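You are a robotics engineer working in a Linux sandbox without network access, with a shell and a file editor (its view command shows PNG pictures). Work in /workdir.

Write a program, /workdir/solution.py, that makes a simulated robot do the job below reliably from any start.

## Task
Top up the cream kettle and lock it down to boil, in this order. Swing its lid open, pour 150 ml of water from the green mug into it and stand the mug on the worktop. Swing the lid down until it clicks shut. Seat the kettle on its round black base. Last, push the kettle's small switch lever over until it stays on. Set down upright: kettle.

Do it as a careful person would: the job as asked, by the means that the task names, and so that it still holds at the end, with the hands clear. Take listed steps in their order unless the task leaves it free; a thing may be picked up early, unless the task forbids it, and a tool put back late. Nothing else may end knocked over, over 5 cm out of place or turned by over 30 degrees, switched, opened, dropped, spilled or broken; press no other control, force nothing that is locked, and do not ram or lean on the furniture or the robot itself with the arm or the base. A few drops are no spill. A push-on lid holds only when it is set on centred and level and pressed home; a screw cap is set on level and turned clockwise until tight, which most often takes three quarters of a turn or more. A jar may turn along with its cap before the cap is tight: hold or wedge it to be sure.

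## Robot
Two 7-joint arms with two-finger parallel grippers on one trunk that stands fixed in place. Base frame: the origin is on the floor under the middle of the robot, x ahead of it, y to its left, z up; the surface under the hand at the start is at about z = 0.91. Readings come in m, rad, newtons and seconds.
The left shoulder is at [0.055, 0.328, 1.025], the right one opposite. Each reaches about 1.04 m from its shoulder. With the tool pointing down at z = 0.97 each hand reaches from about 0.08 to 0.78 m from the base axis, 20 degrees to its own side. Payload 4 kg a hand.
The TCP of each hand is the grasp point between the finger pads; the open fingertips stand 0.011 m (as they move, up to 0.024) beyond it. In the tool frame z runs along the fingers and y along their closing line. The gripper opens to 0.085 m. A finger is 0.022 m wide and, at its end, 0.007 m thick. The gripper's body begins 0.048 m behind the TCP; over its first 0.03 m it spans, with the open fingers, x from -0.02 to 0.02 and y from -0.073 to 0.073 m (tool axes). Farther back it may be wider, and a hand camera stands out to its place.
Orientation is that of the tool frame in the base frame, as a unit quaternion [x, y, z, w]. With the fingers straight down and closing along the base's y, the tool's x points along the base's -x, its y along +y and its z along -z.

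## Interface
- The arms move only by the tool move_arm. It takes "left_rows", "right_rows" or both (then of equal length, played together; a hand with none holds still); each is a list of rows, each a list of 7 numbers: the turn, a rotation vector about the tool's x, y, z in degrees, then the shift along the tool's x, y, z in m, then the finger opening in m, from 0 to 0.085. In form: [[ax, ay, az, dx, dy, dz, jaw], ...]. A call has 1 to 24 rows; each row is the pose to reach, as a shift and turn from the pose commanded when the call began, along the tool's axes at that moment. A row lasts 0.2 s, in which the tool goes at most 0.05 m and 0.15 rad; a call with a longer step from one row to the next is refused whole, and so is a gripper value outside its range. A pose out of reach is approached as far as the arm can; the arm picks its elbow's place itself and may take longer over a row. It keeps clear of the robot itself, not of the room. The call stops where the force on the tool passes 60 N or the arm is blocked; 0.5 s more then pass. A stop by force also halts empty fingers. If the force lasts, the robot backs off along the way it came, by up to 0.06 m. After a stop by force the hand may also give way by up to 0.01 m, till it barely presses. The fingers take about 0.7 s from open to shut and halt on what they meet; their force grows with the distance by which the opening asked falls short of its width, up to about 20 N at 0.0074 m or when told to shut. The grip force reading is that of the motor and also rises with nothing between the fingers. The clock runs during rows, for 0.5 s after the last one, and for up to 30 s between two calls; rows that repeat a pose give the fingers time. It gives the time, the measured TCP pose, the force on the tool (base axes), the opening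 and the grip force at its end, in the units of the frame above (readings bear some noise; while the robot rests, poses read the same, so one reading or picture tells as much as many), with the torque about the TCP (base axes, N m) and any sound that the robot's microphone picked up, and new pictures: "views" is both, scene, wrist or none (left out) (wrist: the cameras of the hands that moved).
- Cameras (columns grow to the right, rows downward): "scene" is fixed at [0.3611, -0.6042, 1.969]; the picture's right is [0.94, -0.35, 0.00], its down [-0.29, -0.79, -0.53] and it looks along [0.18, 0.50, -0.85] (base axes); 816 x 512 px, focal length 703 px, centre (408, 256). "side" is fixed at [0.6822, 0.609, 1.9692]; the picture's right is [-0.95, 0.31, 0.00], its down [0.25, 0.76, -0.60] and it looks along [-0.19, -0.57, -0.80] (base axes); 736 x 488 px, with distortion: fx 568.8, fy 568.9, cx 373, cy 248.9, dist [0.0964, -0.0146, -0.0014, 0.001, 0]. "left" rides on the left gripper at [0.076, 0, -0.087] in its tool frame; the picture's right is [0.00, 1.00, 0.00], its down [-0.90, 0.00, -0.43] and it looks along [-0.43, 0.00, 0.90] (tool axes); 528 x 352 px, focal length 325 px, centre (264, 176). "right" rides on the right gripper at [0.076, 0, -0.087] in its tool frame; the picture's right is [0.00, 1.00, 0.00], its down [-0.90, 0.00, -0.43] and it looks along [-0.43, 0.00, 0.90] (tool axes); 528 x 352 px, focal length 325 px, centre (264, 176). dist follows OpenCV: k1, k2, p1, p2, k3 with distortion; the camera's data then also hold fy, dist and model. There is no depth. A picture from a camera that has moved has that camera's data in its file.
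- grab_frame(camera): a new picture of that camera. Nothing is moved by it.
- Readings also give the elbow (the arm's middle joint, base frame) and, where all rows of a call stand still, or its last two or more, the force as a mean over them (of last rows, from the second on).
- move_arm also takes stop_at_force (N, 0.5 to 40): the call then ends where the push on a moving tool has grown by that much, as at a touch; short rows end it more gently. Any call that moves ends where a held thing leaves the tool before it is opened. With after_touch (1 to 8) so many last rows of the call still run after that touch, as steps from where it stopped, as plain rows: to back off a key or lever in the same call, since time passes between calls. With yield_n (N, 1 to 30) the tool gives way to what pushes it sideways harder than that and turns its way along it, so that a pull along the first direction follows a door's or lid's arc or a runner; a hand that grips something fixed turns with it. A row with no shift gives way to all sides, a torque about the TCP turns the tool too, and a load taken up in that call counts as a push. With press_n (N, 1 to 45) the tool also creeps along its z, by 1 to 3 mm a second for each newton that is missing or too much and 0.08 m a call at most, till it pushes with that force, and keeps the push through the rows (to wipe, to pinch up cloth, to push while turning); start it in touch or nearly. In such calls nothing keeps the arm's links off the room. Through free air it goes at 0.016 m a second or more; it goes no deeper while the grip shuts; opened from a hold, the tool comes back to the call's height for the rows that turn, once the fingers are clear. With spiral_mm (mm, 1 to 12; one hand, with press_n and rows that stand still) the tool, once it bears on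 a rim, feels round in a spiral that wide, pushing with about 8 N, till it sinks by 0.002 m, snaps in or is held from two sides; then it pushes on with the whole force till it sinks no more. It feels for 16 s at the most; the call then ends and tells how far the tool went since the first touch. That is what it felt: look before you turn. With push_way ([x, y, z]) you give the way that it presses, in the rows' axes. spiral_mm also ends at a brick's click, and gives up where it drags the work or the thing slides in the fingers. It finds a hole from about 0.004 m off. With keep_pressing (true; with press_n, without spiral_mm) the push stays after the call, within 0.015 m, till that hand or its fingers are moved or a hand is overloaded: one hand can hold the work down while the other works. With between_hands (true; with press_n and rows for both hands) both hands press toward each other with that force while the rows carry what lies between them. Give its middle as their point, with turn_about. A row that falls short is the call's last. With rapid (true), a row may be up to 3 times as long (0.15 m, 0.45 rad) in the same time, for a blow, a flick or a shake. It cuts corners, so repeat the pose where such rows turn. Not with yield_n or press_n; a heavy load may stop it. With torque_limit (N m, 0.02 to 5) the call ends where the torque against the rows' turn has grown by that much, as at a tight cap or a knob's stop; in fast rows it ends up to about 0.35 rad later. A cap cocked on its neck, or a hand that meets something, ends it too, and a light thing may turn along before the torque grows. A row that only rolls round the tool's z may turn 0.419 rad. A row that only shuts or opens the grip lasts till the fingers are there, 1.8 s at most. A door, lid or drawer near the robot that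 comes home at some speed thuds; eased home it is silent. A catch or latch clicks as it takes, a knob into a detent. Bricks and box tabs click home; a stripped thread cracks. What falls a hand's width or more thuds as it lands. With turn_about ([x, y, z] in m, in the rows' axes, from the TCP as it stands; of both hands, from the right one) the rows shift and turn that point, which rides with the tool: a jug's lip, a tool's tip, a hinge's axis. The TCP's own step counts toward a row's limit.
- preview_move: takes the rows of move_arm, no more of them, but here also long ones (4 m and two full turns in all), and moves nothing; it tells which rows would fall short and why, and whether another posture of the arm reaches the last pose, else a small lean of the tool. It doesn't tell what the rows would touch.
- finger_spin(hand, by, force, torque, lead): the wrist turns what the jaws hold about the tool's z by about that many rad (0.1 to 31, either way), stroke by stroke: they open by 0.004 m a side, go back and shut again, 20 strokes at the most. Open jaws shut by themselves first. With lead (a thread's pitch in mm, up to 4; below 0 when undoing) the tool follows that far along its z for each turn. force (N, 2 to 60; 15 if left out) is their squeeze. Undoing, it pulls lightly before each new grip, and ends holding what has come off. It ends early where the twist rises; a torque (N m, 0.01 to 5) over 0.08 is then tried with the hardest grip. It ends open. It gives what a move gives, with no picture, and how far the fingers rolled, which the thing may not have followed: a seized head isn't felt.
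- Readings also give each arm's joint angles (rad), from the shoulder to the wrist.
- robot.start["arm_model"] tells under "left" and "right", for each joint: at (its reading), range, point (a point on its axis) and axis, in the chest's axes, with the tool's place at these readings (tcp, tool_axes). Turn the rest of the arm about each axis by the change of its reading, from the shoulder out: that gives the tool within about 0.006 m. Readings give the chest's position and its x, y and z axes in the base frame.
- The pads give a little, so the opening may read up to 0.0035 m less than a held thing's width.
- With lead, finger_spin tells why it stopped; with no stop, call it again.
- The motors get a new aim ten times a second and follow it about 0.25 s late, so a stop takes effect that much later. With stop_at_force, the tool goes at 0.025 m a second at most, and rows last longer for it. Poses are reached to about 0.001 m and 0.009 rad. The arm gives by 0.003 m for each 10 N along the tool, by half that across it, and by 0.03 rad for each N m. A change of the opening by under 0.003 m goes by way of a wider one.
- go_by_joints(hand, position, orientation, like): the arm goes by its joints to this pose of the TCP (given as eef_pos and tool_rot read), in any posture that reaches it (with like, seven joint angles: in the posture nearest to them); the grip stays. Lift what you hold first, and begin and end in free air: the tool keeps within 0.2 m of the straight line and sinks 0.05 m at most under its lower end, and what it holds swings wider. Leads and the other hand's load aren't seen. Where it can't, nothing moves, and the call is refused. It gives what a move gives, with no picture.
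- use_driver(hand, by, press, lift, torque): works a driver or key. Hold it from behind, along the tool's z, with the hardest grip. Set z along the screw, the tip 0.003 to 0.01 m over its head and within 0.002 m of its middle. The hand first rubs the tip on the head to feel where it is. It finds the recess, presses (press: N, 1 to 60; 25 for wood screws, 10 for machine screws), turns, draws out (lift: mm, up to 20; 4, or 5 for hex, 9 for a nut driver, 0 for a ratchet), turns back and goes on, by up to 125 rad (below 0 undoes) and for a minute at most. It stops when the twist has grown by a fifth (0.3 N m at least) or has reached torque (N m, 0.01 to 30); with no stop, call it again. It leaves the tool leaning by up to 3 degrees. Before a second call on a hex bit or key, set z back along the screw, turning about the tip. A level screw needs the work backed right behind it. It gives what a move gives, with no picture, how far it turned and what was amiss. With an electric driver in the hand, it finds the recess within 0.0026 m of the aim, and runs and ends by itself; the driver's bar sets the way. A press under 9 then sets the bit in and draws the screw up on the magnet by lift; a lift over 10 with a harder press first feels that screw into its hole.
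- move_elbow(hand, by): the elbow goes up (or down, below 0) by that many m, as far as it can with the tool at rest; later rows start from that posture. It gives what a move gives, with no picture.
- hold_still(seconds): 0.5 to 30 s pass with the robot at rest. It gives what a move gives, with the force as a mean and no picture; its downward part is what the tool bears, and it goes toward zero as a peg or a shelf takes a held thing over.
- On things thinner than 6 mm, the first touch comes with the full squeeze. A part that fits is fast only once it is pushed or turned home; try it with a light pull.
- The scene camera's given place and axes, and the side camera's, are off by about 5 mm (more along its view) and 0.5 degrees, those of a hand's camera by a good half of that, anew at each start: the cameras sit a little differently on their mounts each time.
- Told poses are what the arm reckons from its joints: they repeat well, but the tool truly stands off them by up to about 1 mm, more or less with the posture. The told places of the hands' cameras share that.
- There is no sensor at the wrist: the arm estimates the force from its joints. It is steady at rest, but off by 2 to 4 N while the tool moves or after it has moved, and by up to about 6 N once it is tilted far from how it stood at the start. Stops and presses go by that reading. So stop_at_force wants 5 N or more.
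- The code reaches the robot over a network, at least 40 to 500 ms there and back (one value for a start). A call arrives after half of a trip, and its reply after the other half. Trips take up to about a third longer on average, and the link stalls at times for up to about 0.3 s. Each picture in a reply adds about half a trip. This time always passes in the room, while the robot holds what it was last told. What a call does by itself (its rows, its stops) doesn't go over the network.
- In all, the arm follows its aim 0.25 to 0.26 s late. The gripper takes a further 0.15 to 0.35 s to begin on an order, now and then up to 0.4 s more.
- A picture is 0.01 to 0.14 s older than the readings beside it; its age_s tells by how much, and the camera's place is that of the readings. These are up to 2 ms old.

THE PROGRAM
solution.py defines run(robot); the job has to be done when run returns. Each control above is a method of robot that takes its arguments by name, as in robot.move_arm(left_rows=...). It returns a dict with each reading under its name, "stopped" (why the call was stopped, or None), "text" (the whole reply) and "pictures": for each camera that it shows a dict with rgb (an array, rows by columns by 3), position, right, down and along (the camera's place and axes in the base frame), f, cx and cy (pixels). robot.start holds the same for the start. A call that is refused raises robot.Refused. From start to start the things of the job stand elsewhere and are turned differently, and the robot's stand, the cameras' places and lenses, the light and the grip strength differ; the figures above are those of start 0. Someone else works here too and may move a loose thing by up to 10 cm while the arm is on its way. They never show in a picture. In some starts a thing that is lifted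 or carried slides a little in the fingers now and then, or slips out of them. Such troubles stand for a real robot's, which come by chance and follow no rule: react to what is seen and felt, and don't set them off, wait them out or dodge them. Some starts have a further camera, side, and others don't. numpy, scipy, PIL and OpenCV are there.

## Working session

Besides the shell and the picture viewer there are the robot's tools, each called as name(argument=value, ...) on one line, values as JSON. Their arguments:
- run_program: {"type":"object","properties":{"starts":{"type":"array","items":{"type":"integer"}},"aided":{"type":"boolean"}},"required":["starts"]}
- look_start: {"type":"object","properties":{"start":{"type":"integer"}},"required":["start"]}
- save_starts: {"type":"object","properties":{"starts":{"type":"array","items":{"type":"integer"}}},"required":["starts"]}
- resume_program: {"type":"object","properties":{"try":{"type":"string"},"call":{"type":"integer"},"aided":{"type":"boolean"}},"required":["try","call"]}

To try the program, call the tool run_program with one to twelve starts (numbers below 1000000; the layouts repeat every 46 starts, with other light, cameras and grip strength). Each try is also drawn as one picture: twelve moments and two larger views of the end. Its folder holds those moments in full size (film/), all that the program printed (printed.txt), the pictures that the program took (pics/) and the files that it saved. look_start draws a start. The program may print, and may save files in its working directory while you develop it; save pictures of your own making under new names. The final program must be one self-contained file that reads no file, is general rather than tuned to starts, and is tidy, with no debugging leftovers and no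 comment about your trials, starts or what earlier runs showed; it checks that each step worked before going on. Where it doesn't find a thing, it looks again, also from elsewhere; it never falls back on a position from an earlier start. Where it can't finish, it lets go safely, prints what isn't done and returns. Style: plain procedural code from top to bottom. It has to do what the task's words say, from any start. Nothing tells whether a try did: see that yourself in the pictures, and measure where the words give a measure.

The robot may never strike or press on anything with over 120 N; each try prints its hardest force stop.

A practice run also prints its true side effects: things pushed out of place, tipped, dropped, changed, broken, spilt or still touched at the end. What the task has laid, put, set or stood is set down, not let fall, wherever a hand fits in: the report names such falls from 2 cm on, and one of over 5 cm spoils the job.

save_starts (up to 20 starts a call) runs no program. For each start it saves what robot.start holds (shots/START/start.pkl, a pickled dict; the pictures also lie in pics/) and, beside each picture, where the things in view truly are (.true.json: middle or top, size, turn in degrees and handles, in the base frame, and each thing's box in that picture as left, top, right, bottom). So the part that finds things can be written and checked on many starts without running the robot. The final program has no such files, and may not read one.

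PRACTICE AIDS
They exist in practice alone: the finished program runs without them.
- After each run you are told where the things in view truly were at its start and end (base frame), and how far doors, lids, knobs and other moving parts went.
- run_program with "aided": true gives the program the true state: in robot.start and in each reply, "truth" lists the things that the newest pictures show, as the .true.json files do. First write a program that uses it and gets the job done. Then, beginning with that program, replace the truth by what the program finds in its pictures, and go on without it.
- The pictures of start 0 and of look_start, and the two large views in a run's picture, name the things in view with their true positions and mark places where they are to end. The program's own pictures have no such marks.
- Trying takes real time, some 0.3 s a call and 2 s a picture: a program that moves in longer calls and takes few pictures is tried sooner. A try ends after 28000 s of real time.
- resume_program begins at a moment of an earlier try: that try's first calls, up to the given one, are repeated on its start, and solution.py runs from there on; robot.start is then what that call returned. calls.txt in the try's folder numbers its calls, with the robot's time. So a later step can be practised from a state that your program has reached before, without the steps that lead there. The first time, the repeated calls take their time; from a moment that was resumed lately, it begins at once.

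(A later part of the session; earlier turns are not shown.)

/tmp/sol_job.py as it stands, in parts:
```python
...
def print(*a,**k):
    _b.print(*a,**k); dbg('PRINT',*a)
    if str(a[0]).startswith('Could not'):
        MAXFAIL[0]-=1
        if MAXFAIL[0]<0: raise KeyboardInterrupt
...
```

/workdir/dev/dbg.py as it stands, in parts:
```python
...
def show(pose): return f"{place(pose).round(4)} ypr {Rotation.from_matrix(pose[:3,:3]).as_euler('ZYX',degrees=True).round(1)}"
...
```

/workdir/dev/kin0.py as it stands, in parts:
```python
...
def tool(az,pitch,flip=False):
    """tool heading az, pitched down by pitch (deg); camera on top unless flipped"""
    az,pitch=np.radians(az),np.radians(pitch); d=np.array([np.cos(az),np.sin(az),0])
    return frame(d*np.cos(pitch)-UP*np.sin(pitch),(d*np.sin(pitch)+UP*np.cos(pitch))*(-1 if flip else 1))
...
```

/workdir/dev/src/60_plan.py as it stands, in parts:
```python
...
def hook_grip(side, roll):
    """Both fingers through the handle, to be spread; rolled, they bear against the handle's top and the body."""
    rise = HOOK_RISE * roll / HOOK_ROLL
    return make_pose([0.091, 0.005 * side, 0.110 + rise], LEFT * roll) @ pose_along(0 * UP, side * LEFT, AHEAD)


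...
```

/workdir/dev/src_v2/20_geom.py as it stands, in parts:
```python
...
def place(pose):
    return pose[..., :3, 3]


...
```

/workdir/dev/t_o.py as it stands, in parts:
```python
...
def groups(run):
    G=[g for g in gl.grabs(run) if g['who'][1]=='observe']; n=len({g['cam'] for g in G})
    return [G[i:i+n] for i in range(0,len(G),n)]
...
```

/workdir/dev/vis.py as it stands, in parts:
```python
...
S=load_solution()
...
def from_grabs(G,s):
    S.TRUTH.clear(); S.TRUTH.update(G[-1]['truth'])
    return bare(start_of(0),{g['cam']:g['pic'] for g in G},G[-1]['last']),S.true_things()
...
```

View /workdir/view/a.png

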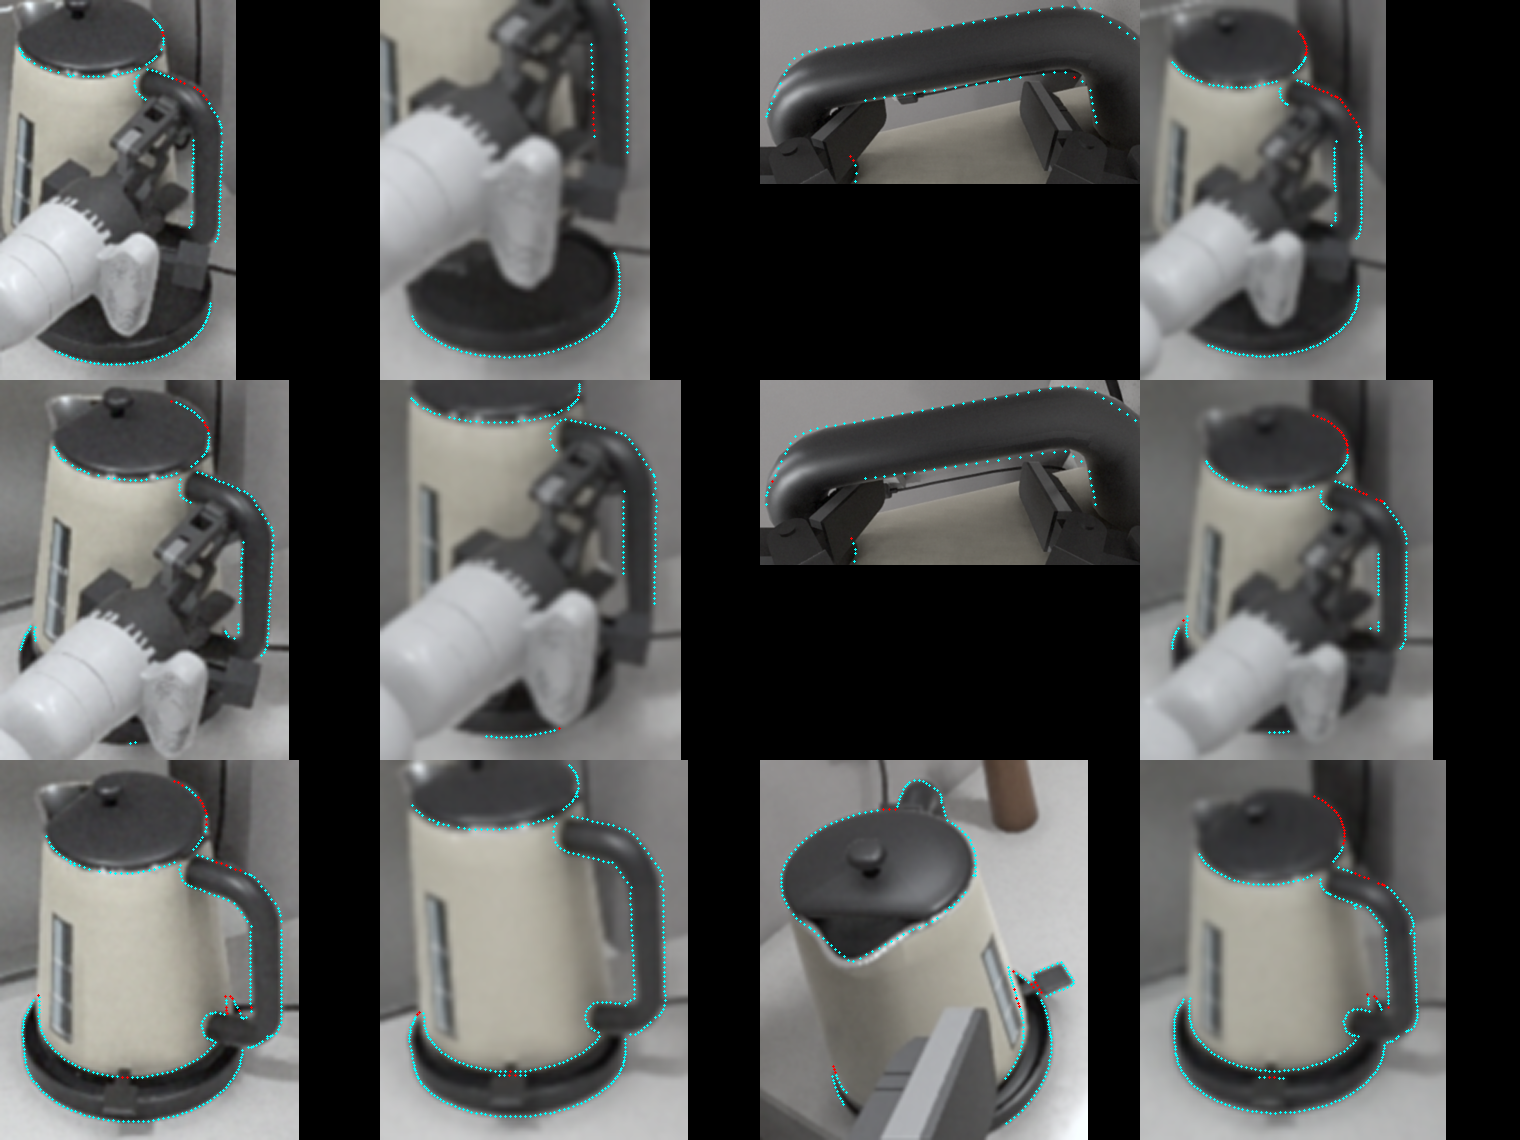

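```bash
cd /workdir/dev; cat > t_h.py <<'EOF'
from t_o import *
for run in sys.argv[1:]:
    prev=False
    for k,a in enumerate(groups(run)):
        bot,T=from_grabs(a,0); K=T['kettle']; up=K[2,3]>0.97
        if up and prev:
            h=min(S.HANDS,key=lambda h:np.linalg.norm(S.place(bot.tool[h]-K))); G=np.linalg.inv(K)@bot.tool[h]; side=np.sign(G[1,2])
            D=np.linalg.inv(bot.tool[h]@np.linalg.inv(S.hook_grip(side,S.HOOK_ROLL)))@K
            N=bot.tool[h]@np.linalg.inv(S.hook_grip(side,S.HOOK_ROLL))
            print(run,h,side,(S.place(D)*1000).round(1),Rotation.from_matrix(D[:3,:3]).as_euler('ZYX',degrees=True).round(1),'told',S.show(N))
        prev=up and not prev
EOF
python3 t_h.py 022_start5 022_start10 022_start3 022_start2 023_start33 023_start18 023_start13
```

```text
022_start5 right 1.0 [-2.   0.2  5.8] [-2.4  1.3 -1.6] told [0.4827 0.2241 1.0251] ypr [-80.   -2.4  -0.2]
022_start10 left 1.0 [-0.7  1.   7.2] [-1.7  1.4 -0.7] told [0.7105 0.2799 0.9832] ypr [-60.   -1.5  -0. ]
022_start3 left 1.0 [-3.  -1.1  8.6] [-3.1  1.7 -2. ] told [0.8059 0.2077 0.9838] ypr [-80.1  -1.8  -0. ]
022_start3 left 1.0 [-3.9 -2.4 10.3] [-10.2   1.6  -6.5] told [0.885  0.1891 0.9799] ypr [-80.1  -1.8  -0.2]
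022_start2 left 1.0 [-0.6  2.9  3.1] [0.1 1.  0.3] told [0.8535 0.1167 1.0266] ypr [-79.8  -1.9   0. ]
022_start2 left 1.0 [0.5 4.5 4.5] [-1.2  0.7  0. ] told [0.8211 0.0799 0.9703] ypr [-100.    -1.7   -2. ]
022_start2 left 1.0 [1.8 2.6 1.5] [-1.5  0.7 -1. ] told [0.8099 0.038  0.9817] ypr [-99.9  -1.6  -0.3]
022_start2 right 1.0 [-1.5  2.3  4.6] [-0.2  1.1 -0. ] told [0.8032 0.0197 0.9812] ypr [-120.3   -2.2   -0.1]
022_start2 left 1.0 [-0.3  3.7  1.5] [-0.2  0.7 -0.1] told [0.8054 0.0138 0.9815] ypr [-120.2   -1.6   -0.2]
023_start33 left 1.0 [-3.5 -2.4  9.8] [-3.3  2.8 -1.5] told [0.6853 0.2796 0.9849] ypr [-60.   -1.5  -0. ]
023_start18 left 1.0 [-3.1 -1.3  6.7] [-1.5  1.8 -1.6] told [0.7324 0.1705 0.9842] ypr [-120.1   -1.8    0. ]
023_start13 left 1.0 [-2.5 -0.8  7.8] [-2.2  1.8 -1.5] told [0.5869 0.1424 0.9847] ypr [-80.1  -1.9   0.1]
```

```bash
cd /workdir; ls; ls dev dev/src runs; wc -l dev/src/*
```

```text
__pycache__
dev
pics
runs
shots
solution.py
start0
view
dev:
__pycache__
build.sh
cam.py
dbg.py
e1.py
e10.py
e2.py
e3.py
e4.py
e5.py
e6.py
e7.py
e8.py
e9.py
ev.sh
gl.py
kin0.py
level.py
lg.sh
lib0.py
mock.py
mont.py
nopour.py
quiet.py
spyrun.py
src
src_v1
src_v2
st.sh
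stub.py
sub.py
summ.py
t_arr.py
t_b.py
t_c.py
t_c2.py
t_c3.py
t_cord.py
t_g.py
t_g2.py
t_h.py
t_job.py
t_l.py
t_map.py
t_o.py
t_plan.py
t_plug.py
t_r.py
t_s2.py
t_slide.py
t_st.py
t_sw.py
t_tq.py
t_tq2.py
t_v1.py
t_v2.py
t_v3.py
t_v4.py
t_v5.py
t_v6.py
t_v7.py
t_v8.py
t_v9.py
vis.py
watch.py

dev/src:
10_head.py
20_geom.py
30_arm.py
40_move.py
50_see.py
60_plan.py
70_job.py

runs:
003_start0
004_start0
005_start0
006_start0
007_start0
008_start20
009_start8
010_start5
011_start5
012_start13
013_start13
014_start13
015_start13
016_start13
017_start13
018_start13
019_start10
019_start12
019_start18
019_start2
019_start24
019_start27
019_start3
019_start32
019_start33
019_start6
019_start7
019_start8
020_start18
020_start2
020_start27
020_start33
021_start10
021_start12
021_start13
021_start18
021_start2
021_start3
022_start10
022_start2
022_start3
022_start5
023_start13
023_start18
023_start2
023_start33
   91 dev/src/10_head.py
  101 dev/src/20_geom.py
  334 dev/src/30_arm.py
  114 dev/src/40_move.py
  310 dev/src/50_see.py
  346 dev/src/60_plan.py
  331 dev/src/70_job.py
 1627 total
```

```bash
cd /workdir/dev; cat src/10_head.py src/20_geom.py src/30_arm.py
```

```text
"""Top up the kettle from the green mug, shut it, seat it on its base and switch it on."""

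import collections
import contextlib
import functools
import heapq
import itertools
from types import SimpleNamespace

import cv2
import numpy as np
from scipy import ndimage
from scipy.spatial.transform import Rotation

HANDS = ("left", "right")
AHEAD, LEFT, UP = np.eye(3)
WORKTOP_Z = 0.91
TRIES = 8
JAW_OPEN = 0.085
SHOULDER_TORQUE = 34.8
CAMERA_AT = np.array([0.076, 0.0, -0.087])
CAMERA_ALONG = np.array([-0.4306, 0.0, 0.9025])

# Kettle frame: origin under the middle of the body, x toward the handle, z up.
KETTLE_RADIUS = 0.0775
KNOB = np.array([-0.0128, 0.0, 0.2225])
KNOB_WIDTH = HANDLE_WIDTH = 0.0236
HINGE = np.array([0.0616, 0.0, 0.199])
LID_OPEN = np.radians(82)
LID_OVERRUN = np.radians(2)
KETTLE_RIM_Z = 0.196
KETTLE_HANDLE = np.array([[0.061, 0, 0.179], [0.103, 0, 0.180], [0.122, 0, 0.162],
                          [0.1255, 0, 0.064], [0.109, 0, 0.044], [0.080, 0, 0.0365]])
LEVER_BEARING = np.radians(-60)
LEVER_PIVOT = np.array([0.072, 0.0, 0.022])
LEVER_PADDLE = np.array([0.116, 0.0, 0.026])
LEVER_ON = np.radians(14)
KETTLE_LOAD = (1.5, (-0.09, 0, 0))
HOOK_ROLL = np.radians(11)
HOOK_RISE = 0.014

# Mug frame: origin under the middle of the body, x toward the handle, z up.
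MUG_RADIUS = 0.039
MUG_HEIGHT = 0.095
MUG_RIM = (0.0383, 0.0975)
MUG_BORE = 0.0352
MUG_FLOOR_Z = 0.011
MUG_LOAD = (0.46, (0, 0, 0))
MUG_LIFT = 0.226
POUR_PITCH = np.radians(22)
POUR_LEAD = np.radians(4)
WANTED_ML = 150
SPARE_ML = 7

BASE_RADIUS = 0.0895
BASE_RIM_Z = 0.023
BASE_SEAT_Z = 0.017
HOVER_Z = 0.028

# Kitchen frame: origin at the worktop's front left corner, x toward the wall.
SINK = np.array([[0.092, -0.782, 0], [0.597, -0.782, 0], [0.597, -1.312, 0], [0.092, -1.312, 0]])
PLUG = np.array([0.61, -0.3, 0.17])

# Weights of red, green and blue that tell a part from the light worktop.
TINTS = {"light": (0, 0, 0), "bright": (0.8, 0.8, 0.8), "dark": (-0.5, -0.5, -0.5), "cream": (3, 1, -4),
         "green": (-1.6, 1.6, -0.8), "brown": (1.5, -1.5, -1), "rim": (4, -6, 2), "water": (-3.5, -0.7, 2.1),
         "blind": (np.nan,) * 3}
LOOSE_THINGS = ("mug", "mill", "kettle", "base")
ROUND_PARTS = {"kitchen": 2, "kettle": 3, "mug": 2, "base": 1, "mill": 2}

# How far off a pose may be: three shifts and three turns.
FIXED_CAMERA_DOUBT = [0.006] * 3 + [0.008] * 3
HAND_CAMERA_DOUBT = [0.002] * 3 + [0.005] * 3
STANDING_DOUBT = [0.02, 0.02, 0, 0, 0, 0.2]
ROUND_DOUBT = [0.02, 0.02, 0, 0, 0, 0]
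LEVEL_DOUBT = [0.001, 0.001, 0.01, 0, 0, 0]
CARRIED_DOUBT = [0.003] * 3 + [0.03] * 3
LOOSE_DOUBT = [0.02] * 3 + [0.2] * 3

# Poses (x, y, yaw) that suit the arms' reach.
HANDY_KETTLE = (0.54, -0.09, np.radians(-98))
HANDY_MUG = (0.53, 0.18, np.radians(40))
TURNING_PLACE = (0.5, -0.27, 0.0)


class Setback(Exception):
    """A step did not work out this time."""


def changed(record, **fields):
    return SimpleNamespace(**{**vars(record), **fields})
# ---------------------------------------------------------------- geometry
# A pose is a 4 x 4 matrix; the helpers also take stacks of them.

def unit(v):
    v = np.asarray(v, float)
    return v / np.maximum(np.linalg.norm(v, axis=-1, keepdims=True), 1e-12)


def wrap(angle):
    return (angle + np.pi) % (2 * np.pi) - np.pi


def heading(angle):
    return np.stack([np.cos(angle), np.sin(angle), np.zeros_like(angle, float)], -1)


def bearing(v):
    return np.arctan2(v[..., 1], v[..., 0])


def degrees_range(first, last, step):
    return np.radians(np.arange(first, last + 1, step))


def yaw_of(pose):
    return bearing(axis(pose, 0))


def place(pose):
    return pose[..., :3, 3]


def axis(pose, index):
    return pose[..., :3, index]


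def make_pose(at=(0, 0, 0), turn=(0, 0, 0)):
    pose = np.eye(4)
    pose[:3, :3] = cv2.Rodrigues(np.array(turn, float))[0]
    pose[:3, 3] = at
    return pose


def turn_about(point, turn):
    return make_pose(point, turn) @ make_pose(-np.asarray(point, float))


def pose_along(at, z, x):
    """The pose at a point whose z axis is given and whose x axis is as near to x as can be."""
    z = unit(z)
    x = unit(x - z * np.dot(x, z))
    pose = np.eye(4)
    pose[:3] = np.column_stack([x, np.cross(z, x), z, at])
    return pose


def tool_pose(at, course, pitch, roll=0.0):
    """The tool pointing along a course and pitched down; without roll its camera is on top."""
    level = np.array([[0, 0, 1, 0], [0, -1, 0, 0], [1, 0, 0, 0], [0, 0, 0, 1]])
    return make_pose(at, UP * course) @ make_pose(turn=LEFT * pitch) @ level @ make_pose(turn=UP * roll)


def standing(x, y, yaw=0.0, height=0.0):
    return make_pose([x, y, WORKTOP_Z + height], UP * yaw)


def raised(pose, height):
    return make_pose(UP * height) @ pose


def backed(pose, distance):
    return pose @ make_pose(-UP * distance)


def apply(pose, points):
    points = np.asarray(points, float)
    shift = place(pose) if points.ndim == 1 else place(pose)[..., None, :]
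    return points @ np.swapaxes(pose[..., :3, :3], -1, -2) + shift


def turn_between(a, b):
    """Rotation vector, in base axes, from pose a to pose b."""
    return Rotation.from_matrix(b[..., :3, :3] @ np.swapaxes(a[..., :3, :3], -1, -2)).as_rotvec()


def gap_between(a, b):
    return np.linalg.norm(place(b) - place(a), axis=-1), np.linalg.norm(turn_between(a, b), axis=-1)


def in_steps(poses, step, turn):
    """Poses along the straight legs between the given ones, without the first."""
    out = []
    for a, b in zip(poses[:-1], poses[1:]):
        distance, angle = gap_between(a, b)
        count = max(1, int(np.ceil(max(np.max(distance) / step, np.max(angle) / turn))))
        whole_turn = turn_between(a, b)
        for share in np.arange(1, count + 1) / count:
            pose = a + (b - a) * share
            pose[..., :3, :3] = Rotation.from_rotvec(whole_turn * share).as_matrix() @ a[..., :3, :3]
            out.append(pose)
    return out
# ---------------------------------------------------------------- arm kinematics

def read_arm(start, hand):
    model = start["arm_model"][hand]
    chest = np.eye(4)
    chest[:3] = np.column_stack([*start["chest axes"], start["chest position"]])
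    points = apply(chest, model["point"] + [model["tcp"]])
    axes = unit(np.array(model["axis"]) @ chest[:3, :3].T)
    tool = chest @ pose_along(model["tcp"], model["tool_axes"][2], model["tool_axes"][0])
    low, high = np.array(model["range"]).T
    low[3] = max(low[3], 0.25)
    return SimpleNamespace(at=np.array(model["at"]), low=low, high=high, foot=points[0], axes=axes,
                           links=np.diff(points, axis=0), tool=tool[:3, :3],
                           shoulder=np.array([*points[0, :2], points[1, 2]]),
                           skews=np.array([np.cross(np.eye(3), a) for a in axes]))


def forward(arm, joints):
    """Tool poses, joint points and joint axes for rows of joint angles."""
    angles = np.atleast_2d(joints) - arm.at
    count = len(angles)
    sines, cosines = np.sin(angles)[..., None, None], np.cos(angles)[..., None, None]
    turns = np.eye(3) + sines * arm.skews + (1 - cosines) * (arm.skews @ arm.skews)
    points, axes = np.empty((2, count, 7, 3))
    rotation, point = np.eye(3), arm.foot
    for i in range(7):
        points[:, i], axes[:, i] = point, rotation @ arm.axes[i]
        rotation = rotation @ turns[:, i]
        point = point + rotation @ arm.links[i]
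    tools = np.tile(np.eye(4), (count, 1, 1))
    tools[:, :3, :3], tools[:, :3, 3] = rotation @ arm.tool, point
    return tools, points, axes


def follow(arm, joints, targets, rounds=2):
    """The nearest joint angles that reach the targets, and by how much they fall short."""
    bending = [1, 3, 5]
    for done in range(rounds + 1):
        tools, points, axes = forward(arm, joints)
        twist = np.cross(tools[:, :3, :3], targets[..., :3, :3], axis=-2).sum(-1) / 2
        miss = np.concatenate([place(targets) - place(tools), 0.3 * twist], 1)
        if done == rounds:
            return joints, np.linalg.norm(miss, axis=1)
        rates = np.concatenate([np.cross(axes, place(tools)[:, None] - points), 0.3 * axes], 2)
        change = (rates @ np.linalg.solve(np.swapaxes(rates, 1, 2) @ rates + 1e-4 * np.eye(6), miss[..., None]))[..., 0]
        joints = joints + change / np.maximum(1, np.abs(change).max(1, keepdims=True) / 0.4)
        joints[:, bending] = np.clip(joints[:, bending], arm.low[bending], arm.high[bending])


def postures(arm, targets, swivels):
    """Joint angles for the targets, with the elbow swung out of its highest place by the swivels."""
    (tool,), (points,), (axes,) = forward(arm, np.zeros(7))
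    upper, fore, palm = np.linalg.norm(np.diff([points[1], points[3], points[5], place(tool)], axis=0), axis=1)
    rest = pose_along(UP, UP, np.cross(axes[3], UP))[:3, :3]
    signs = np.sign(axes @ (UP + axes[3]))
    span = place(targets) - palm * axis(targets, 2) - arm.shoulder
    length = np.clip(np.linalg.norm(span, axis=1), upper - fore + 0.01, upper + fore - 0.002)
    along = unit(span)
    across = unit(np.cross(UP, along))
    hinge = across * np.cos(swivels)[:, None] + np.cross(along, across) * np.sin(swivels)[:, None]
    rise = np.arccos((upper ** 2 + length ** 2 - fore ** 2) / (2 * upper * length))
    bend = np.arccos((length ** 2 - upper ** 2 - fore ** 2) / (2 * upper * fore))
    bone = Rotation.from_rotvec(-hinge * rise[:, None]).apply(along)
    upper_arm = np.stack([np.cross(hinge, bone), hinge, bone], -1)
    forearm = upper_arm @ Rotation.from_rotvec(LEFT * bend[:, None]).as_matrix()
    wrist = np.swapaxes(forearm, 1, 2) @ targets[:, :3, :3] @ tool[:3, :3].T @ rest
    return signs * np.column_stack([*ball_joint(rest.T @ upper_arm), bend, *ball_joint(wrist)])


def ball_joint(m):
    """The angles about z, y and z that make up the rotations."""
    return np.arctan2(m[:, 1, 2], m[:, 0, 2]), np.arccos(m[:, 2, 2].clip(-1, 1)), np.arctan2(m[:, 2, 1], -m[:, 2, 0])


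def twins(tracks):
    """The four joint tracks (shoulder or wrist turned over) that give the arm the same shapes."""
    out = []
    for shoulder, wrist in itertools.product((0, 1), repeat=2):
        twin = tracks * [1, 1 - 2 * shoulder, 1, 1, 1, 1 - 2 * wrist, 1]
        twin = twin + np.pi * np.array([shoulder, 0, shoulder, 0, wrist, 0, wrist])
        out.append(twin + wrap(twin[0]) - twin[0])
    return np.array(out)


def shoulder_strain(arm, joints, load):
    """The share of the shoulder's torque that it takes to hold a load: a mass at a point of the tool's frame."""
    tools, points, axes = forward(arm, joints)
    levers = np.stack([points[:, 3], points[:, 5], place(tools), apply(tools, load[1])], -1) - points[:, 1, :, None]
    moments = np.cross(levers @ [1.98, 1.96, 1.08, load[0]], 9.81 * UP)
    return np.abs((moments * axes[:, 1]).sum(1)) / SHOULDER_TORQUE


# ---------------------------------------------------------------- clearance
# The arms and their loads are sets of balls (x, y, z, radius); the room is a list of solids.

def block(pose, low, high):
    low, high = np.array(low), np.array(high)
    return "block", pose @ make_pose((low + high) / 2), (high - low) / 2


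def drum(pose, foot_radius, top_radius, height):
    return "drum", pose, (foot_radius, top_radius, height)


def rod(a, b, radius):
    return "rod", make_pose(a), (np.subtract(b, a), radius)


def distance_to(solid, points):
    kind, pose, size = solid
    local = (points - place(pose)) @ pose[:3, :3]
    if kind == "rod":
        span, radius = size
        share = np.clip(local @ span / (span @ span), 0, 1)
        return np.linalg.norm(local - share[..., None] * span, axis=-1) - radius
    if kind == "block":
        outside = np.moveaxis(np.abs(local) - size, -1, 0)
    else:
        foot_radius, top_radius, height = size
        radius = np.interp(local[..., 2], [0, height], [foot_radius, top_radius])
        outside = np.array([np.hypot(local[..., 0], local[..., 1]) - radius,
                            np.abs(local[..., 2] - height / 2) - height / 2])
    return np.sqrt((np.maximum(outside, 0) ** 2).sum(0)) + np.minimum(outside.max(0), 0)


def room_for(solids, centres, radii):
    """Least distance, up to 0.1 m, between the solids and each row of balls."""
    least = np.full(len(centres), 0.1)
    low, high = centres.min(0), centres.max(0)
    reach = np.linalg.norm(high - low, axis=1) / 2 + radii + 0.1
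    for solid in solids:
        near = distance_to(solid, (low + high) / 2) < reach
        if near.any():
            least = np.minimum(least, (distance_to(solid, centres[:, near]) - radii[near]).min(1))
    return least


def fingertip(jaw):
    """How far the fingertips stand beyond the TCP."""
    return 0.024 - 0.013 * (jaw / JAW_OPEN) ** 2.5


def finger_balls(jaw):
    tip, half = fingertip(jaw), jaw / 2
    one = np.array([[0, half + 0.004, tip - 0.008, 0.011], [0, half + 0.008, tip - 0.028, 0.013],
                    [0, half + 0.016, tip - 0.050, 0.017]])
    return np.vstack([one, one * [1, -1, 1, 1]])


def palm_balls(jaw):
    paired = np.array([[0, 0.040 + 0.18 * jaw, -0.066, 0.020], [0, 0.018, -0.070, 0.024], [0.056, 0.026, -0.150, 0.027]])
    single = [[0.083, 0, -0.100, 0.023], [0.053, 0, -0.115, 0.015], [-0.038, 0, -0.102, 0.028]]
    trunk = [[0, 0, -depth, 0.042] for depth in (0.115, 0.15, 0.19, 0.23, 0.27)]
    return np.vstack([paired, paired * [1, -1, 1, 1], single, trunk])


def link_balls(points, axes):
    shoulder, elbow, wrist = points[:, 1], points[:, 3], points[:, 5]
    centres = [shoulder + (elbow - shoulder) * share for share in (0.55, 0.7, 0.85)]
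    centres += [elbow + side * 0.03 * axes[:, 3] for side in (-1, 1)]
    centres += [elbow + (wrist - elbow) * share for share in (0.2, 0.4, 0.6, 0.8)]
    centres += [wrist + side * 0.028 * axes[:, 5] for side in (-1, 1)]
    return np.stack(centres, 1), np.array([0.058] * 5 + [0.052] * 4 + [0.043] * 2)


def kitchen_solids(corner):
    """Wall, microwave, tap and plug, from the worktop's front left corner."""
    return [block(corner, (0.62, -2, -1), (1.2, 2, 2)), block(corner, (0.09, 0.08, -0.1), (0.62, 0.7, 0.215)),
            block(corner, (0.33, -1.14, 0), (0.62, -1.01, 0.37)),
            block(corner, PLUG - 0.02, PLUG + 0.02)]


def lid_pose(kettle, lid):
    return kettle @ turn_about(HINGE, LEFT * lid)


def lid_solids(kettle, lid):
    top = lid_pose(kettle, lid)
    return [drum(top @ make_pose([0.003, 0, KETTLE_RIM_Z]), 0.06, 0.04, 0.014),
            rod(*apply(top, [KNOB - 0.012 * UP, KNOB - 0.004 * UP]), 0.012)]


def kettle_solids(kettle, lid):
    handle = apply(kettle, KETTLE_HANDLE[[0, 1, 2, 3, 5]])
    spout = apply(kettle, [[-0.045, 0, 0.17], [-0.068, 0, 0.186]])
    return [drum(kettle, 0.079, 0.063, KETTLE_RIM_Z), rod(*spout, 0.014), *lid_solids(kettle, lid),
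            block(kettle @ make_pose(turn=UP * LEVER_BEARING), (0.07, -0.014, 0.016), (0.127, 0.014, 0.028)),
            *[rod(a, b, 0.012) for a, b in zip(handle[:-1], handle[1:])]]


def mug_solids(mug):
    return [drum(mug, MUG_RADIUS, MUG_RADIUS, MUG_HEIGHT), block(mug, (0.03, -0.007, 0.02), (0.076, 0.007, 0.083))]


def kettle_balls():
    foot = 0.056 * heading(degrees_range(0, 330, 30)) + 0.021 * UP
    handle = np.linspace(KETTLE_HANDLE[2], KETTLE_HANDLE[3], 5)
    tips = [0.113 * heading(LEVER_BEARING) + 0.022 * UP, [-0.067, 0, 0.186]]
    centres = np.vstack([foot, handle, tips, 0.08 * UP, 0.15 * UP])
    return np.column_stack([centres, [0.024] * 12 + [0.016] * 7 + [0.074, 0.071]])


def mug_balls():
    ring = 0.026 * heading(degrees_range(0, 300, 60))
    centres = np.vstack([ring + 0.012 * UP, ring + 0.083 * UP, [[0, 0, 0.048], [0.055, 0, 0.04], [0.055, 0, 0.065]]])
    return np.column_stack([centres, [0.016] * 12 + [0.041, 0.022, 0.022]])


def robot_solids(bot, hand):
    """The parts of the robot that this hand's arm has to keep away from."""
    other = other_hand(hand)
    (tool,), (points,), _ = forward(bot.arm[other], bot.joints[other])
    solids = [rod(arm.shoulder - 0.4 * UP, arm.shoulder - 0.01 * UP, 0.065) for arm in bot.arm.values()]
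    solids += [rod((-0.08, 0, 0.7), (-0.08, 0, 1.5), 0.04), rod((-0.03, -0.04, 1.54), (-0.03, 0.04, 1.54), 0.1),
               block(np.eye(4), (-0.2, -0.45, 0), (0.16, 0.45, 0.75)),
               rod(points[1], points[3], 0.07), rod(points[3], points[5], 0.065),
               rod(points[5], apply(tool, [0, 0, -0.03]), 0.055),
               block(tool, (-0.056, -0.075, -0.17), (0.1, 0.075, -0.04))]
    return solids


def other_hand(hand):
    return HANDS[hand == "left"]


def things_solids(bot, *without):
    """All that stands above the worktop, but for the things named."""
    makers = {"kitchen": kitchen_solids, "mug": mug_solids, "kettle": lambda pose: kettle_solids(pose, bot.lid),
              "base": lambda pose: [drum(pose, BASE_RADIUS, BASE_RADIUS, BASE_RIM_Z)],
              "mill": lambda pose: [drum(pose, 0.032, 0.026, 0.182)]}
    return [solid for name, pose in bot.things.items() if name not in without for solid in makers[name](pose)]


def ground_solid(bot):
    """The kitchen units; until they are found, all that lies below the kettle's height."""
    if "kitchen" in bot.things:
        return block(bot.things["kitchen"], (0, -2, -1), (0.7, 0.8, 0))
    return block(standing(0.25, 0), (0, -2, -1), (1, 2, 0.23))


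def surroundings(bot, hand, *without):
    return robot_solids(bot, hand) + things_solids(bot, *without) + [ground_solid(bot)]


def arm_room(arm, joints, solids, tool_balls, link_solids=()):
    """Clearance of the whole arm from the solids, and of its links alone from the link solids."""
    tools, points, axes = forward(arm, joints)
    return np.minimum(room_for(solids, apply(tools, tool_balls[:, :3]), tool_balls[:, 3]),
                      room_for([*solids, *link_solids], *link_balls(points, axes)) - 0.015)


def hand_balls(jaw):
    return np.vstack([finger_balls(jaw), palm_balls(jaw)])


# ---------------------------------------------------------------- judging paths

def rate(bot, hand, plans, solids, jaw, link_solids=(), load=None):
    """The plans whose paths of tool poses the arm can follow, each with its cost and its first joint angles."""
    plans = [plan for plan in plans if np.isfinite(plan.cost)]
    if not plans:
        return plans
    arm, balls = bot.arm[hand], hand_balls(jaw)
    swivels = np.radians([0, -35, 35, -65, 65])
    legs = np.swapaxes(np.repeat([plan.path for plan in plans], len(swivels), 0), 0, 1)
    joints = postures(arm, legs[0], np.tile(swivels, len(plans)))
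    steps = [legs[0], *in_steps(legs, 0.05, 0.25)]
    tracks = np.zeros((len(steps), len(joints), 7))
    room, strain = np.full(len(joints), 0.1), np.zeros(len(joints))
    alive = np.arange(len(joints))
    for i, targets in enumerate(steps):
        joints, miss = follow(arm, joints, targets[alive], 2 if i else 3)
        tracks[i, alive] = joints
        room[alive] = np.minimum(room[alive], arm_room(arm, joints, solids, balls, link_solids))
        if load:
            strain[alive] = np.maximum(strain[alive], shoulder_strain(arm, joints, load))
        good = (miss < 0.002) & (room[alive] > 0.008) & (strain[alive] < 1.1)
        joints, alive = joints[good], alive[good]
        if not len(alive):
            return []
    tracks = twins(tracks[:, alive])
    slack = np.minimum(tracks - arm.low, arm.high - tracks).min(1) / [2.5, 1, 2.5, 1, 2.5, 1, 2.5]
    costs = (2 * np.exp(-slack / 0.15).sum(-1) + 3 * np.exp(-room[alive] / 0.02)
             + np.interp(strain[alive], [0.85, 0.94, 1.1], [0, 0.7, 6])
             + 0.1 * np.abs(np.diff(tracks, axis=1)).max(-1).sum(1)
             + 0.15 * np.abs(tracks[:, 0] - bot.joints[hand]).max(-1))
    costs[slack.min(-1) < 0.04] = np.inf
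    rated = {}
    for column in np.argsort(-costs.min(0)):
        twin, number = costs[:, column].argmin(), alive[column] // len(swivels)
        if np.isfinite(costs[twin, column]):
            rated[number] = changed(plans[number], hand=hand, jaw=jaw, joints=tracks[twin, 0, column],
                                    cost=plans[number].cost + costs[twin, column])
    return list(rated.values())


def joint_route(bot, hand, goal, margin):
    """The shortest chain of joint angles to the goal that keeps a margin from all things, or None."""
    arm, start, balls = bot.arm[hand], bot.joints[hand], hand_balls(bot.jaw[hand])
    own, others = robot_solids(bot, hand), things_solids(bot) + [ground_solid(bot)]

    def room(joints):
        return np.minimum(arm_room(arm, joints, own, balls) + 0.025, arm_room(arm, joints, others, balls))

    def clear(joints):
        away = np.abs(joints[:, None] - [start, goal]).max(-1)
        return room(joints) > np.minimum(margin, (ends - 0.004 + 0.06 * away).min(1))

    ends = room(np.array([start, goal]))
    line = np.linspace(start, goal, 6)
    tools = forward(arm, line)[0]
    shifts = itertools.product((0, -0.1), (0, -0.1, 0.1), (0, 0.06, 0.14, 0.25), (0, 0.08))
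    targets = np.vstack([make_pose(shift) @ backed(tools, back) for *shift, back in shifts])
    stops = follow(arm, np.tile(line, (len(targets) // len(line), 1)), targets, 5)[0]
    stops = np.vstack([stops, stops + np.random.default_rng(0).normal(0, 0.3, stops.shape)])
    stops = stops[clear(stops) & (stops > arm.low + 0.1).all(1) & (stops < arm.high - 0.1).all(1)]
    stops = np.vstack([start, goal, stops])
    to_goal = np.abs(stops - goal).max(1) + 0.25 * (np.arange(len(stops)) != 1)
    queue, reached, checks = [(0, 0, [0])], set(), 0
    while queue and checks < 1500:
        _, length, way = heapq.heappop(queue)
        if way[-1] in reached:
            continue
        checks += 1
        a, b = stops[way[-2:][0]], stops[way[-1]]
        if not clear(np.linspace(a, b, int(np.abs(b - a).max() / 0.04) + 2)).all():
            continue
        if way[-1] == 1:
            return list(stops[way[1:]])
        reached.add(way[-1])
        lengths = length + 0.25 + np.abs(stops - b).max(1) + 0.1 * np.linalg.norm(stops - b, axis=1)
        for stop in set(range(len(stops))) - reached:
            heapq.heappush(queue, (lengths[stop] + to_goal[stop], lengths[stop], way + [stop]))
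    return None
```

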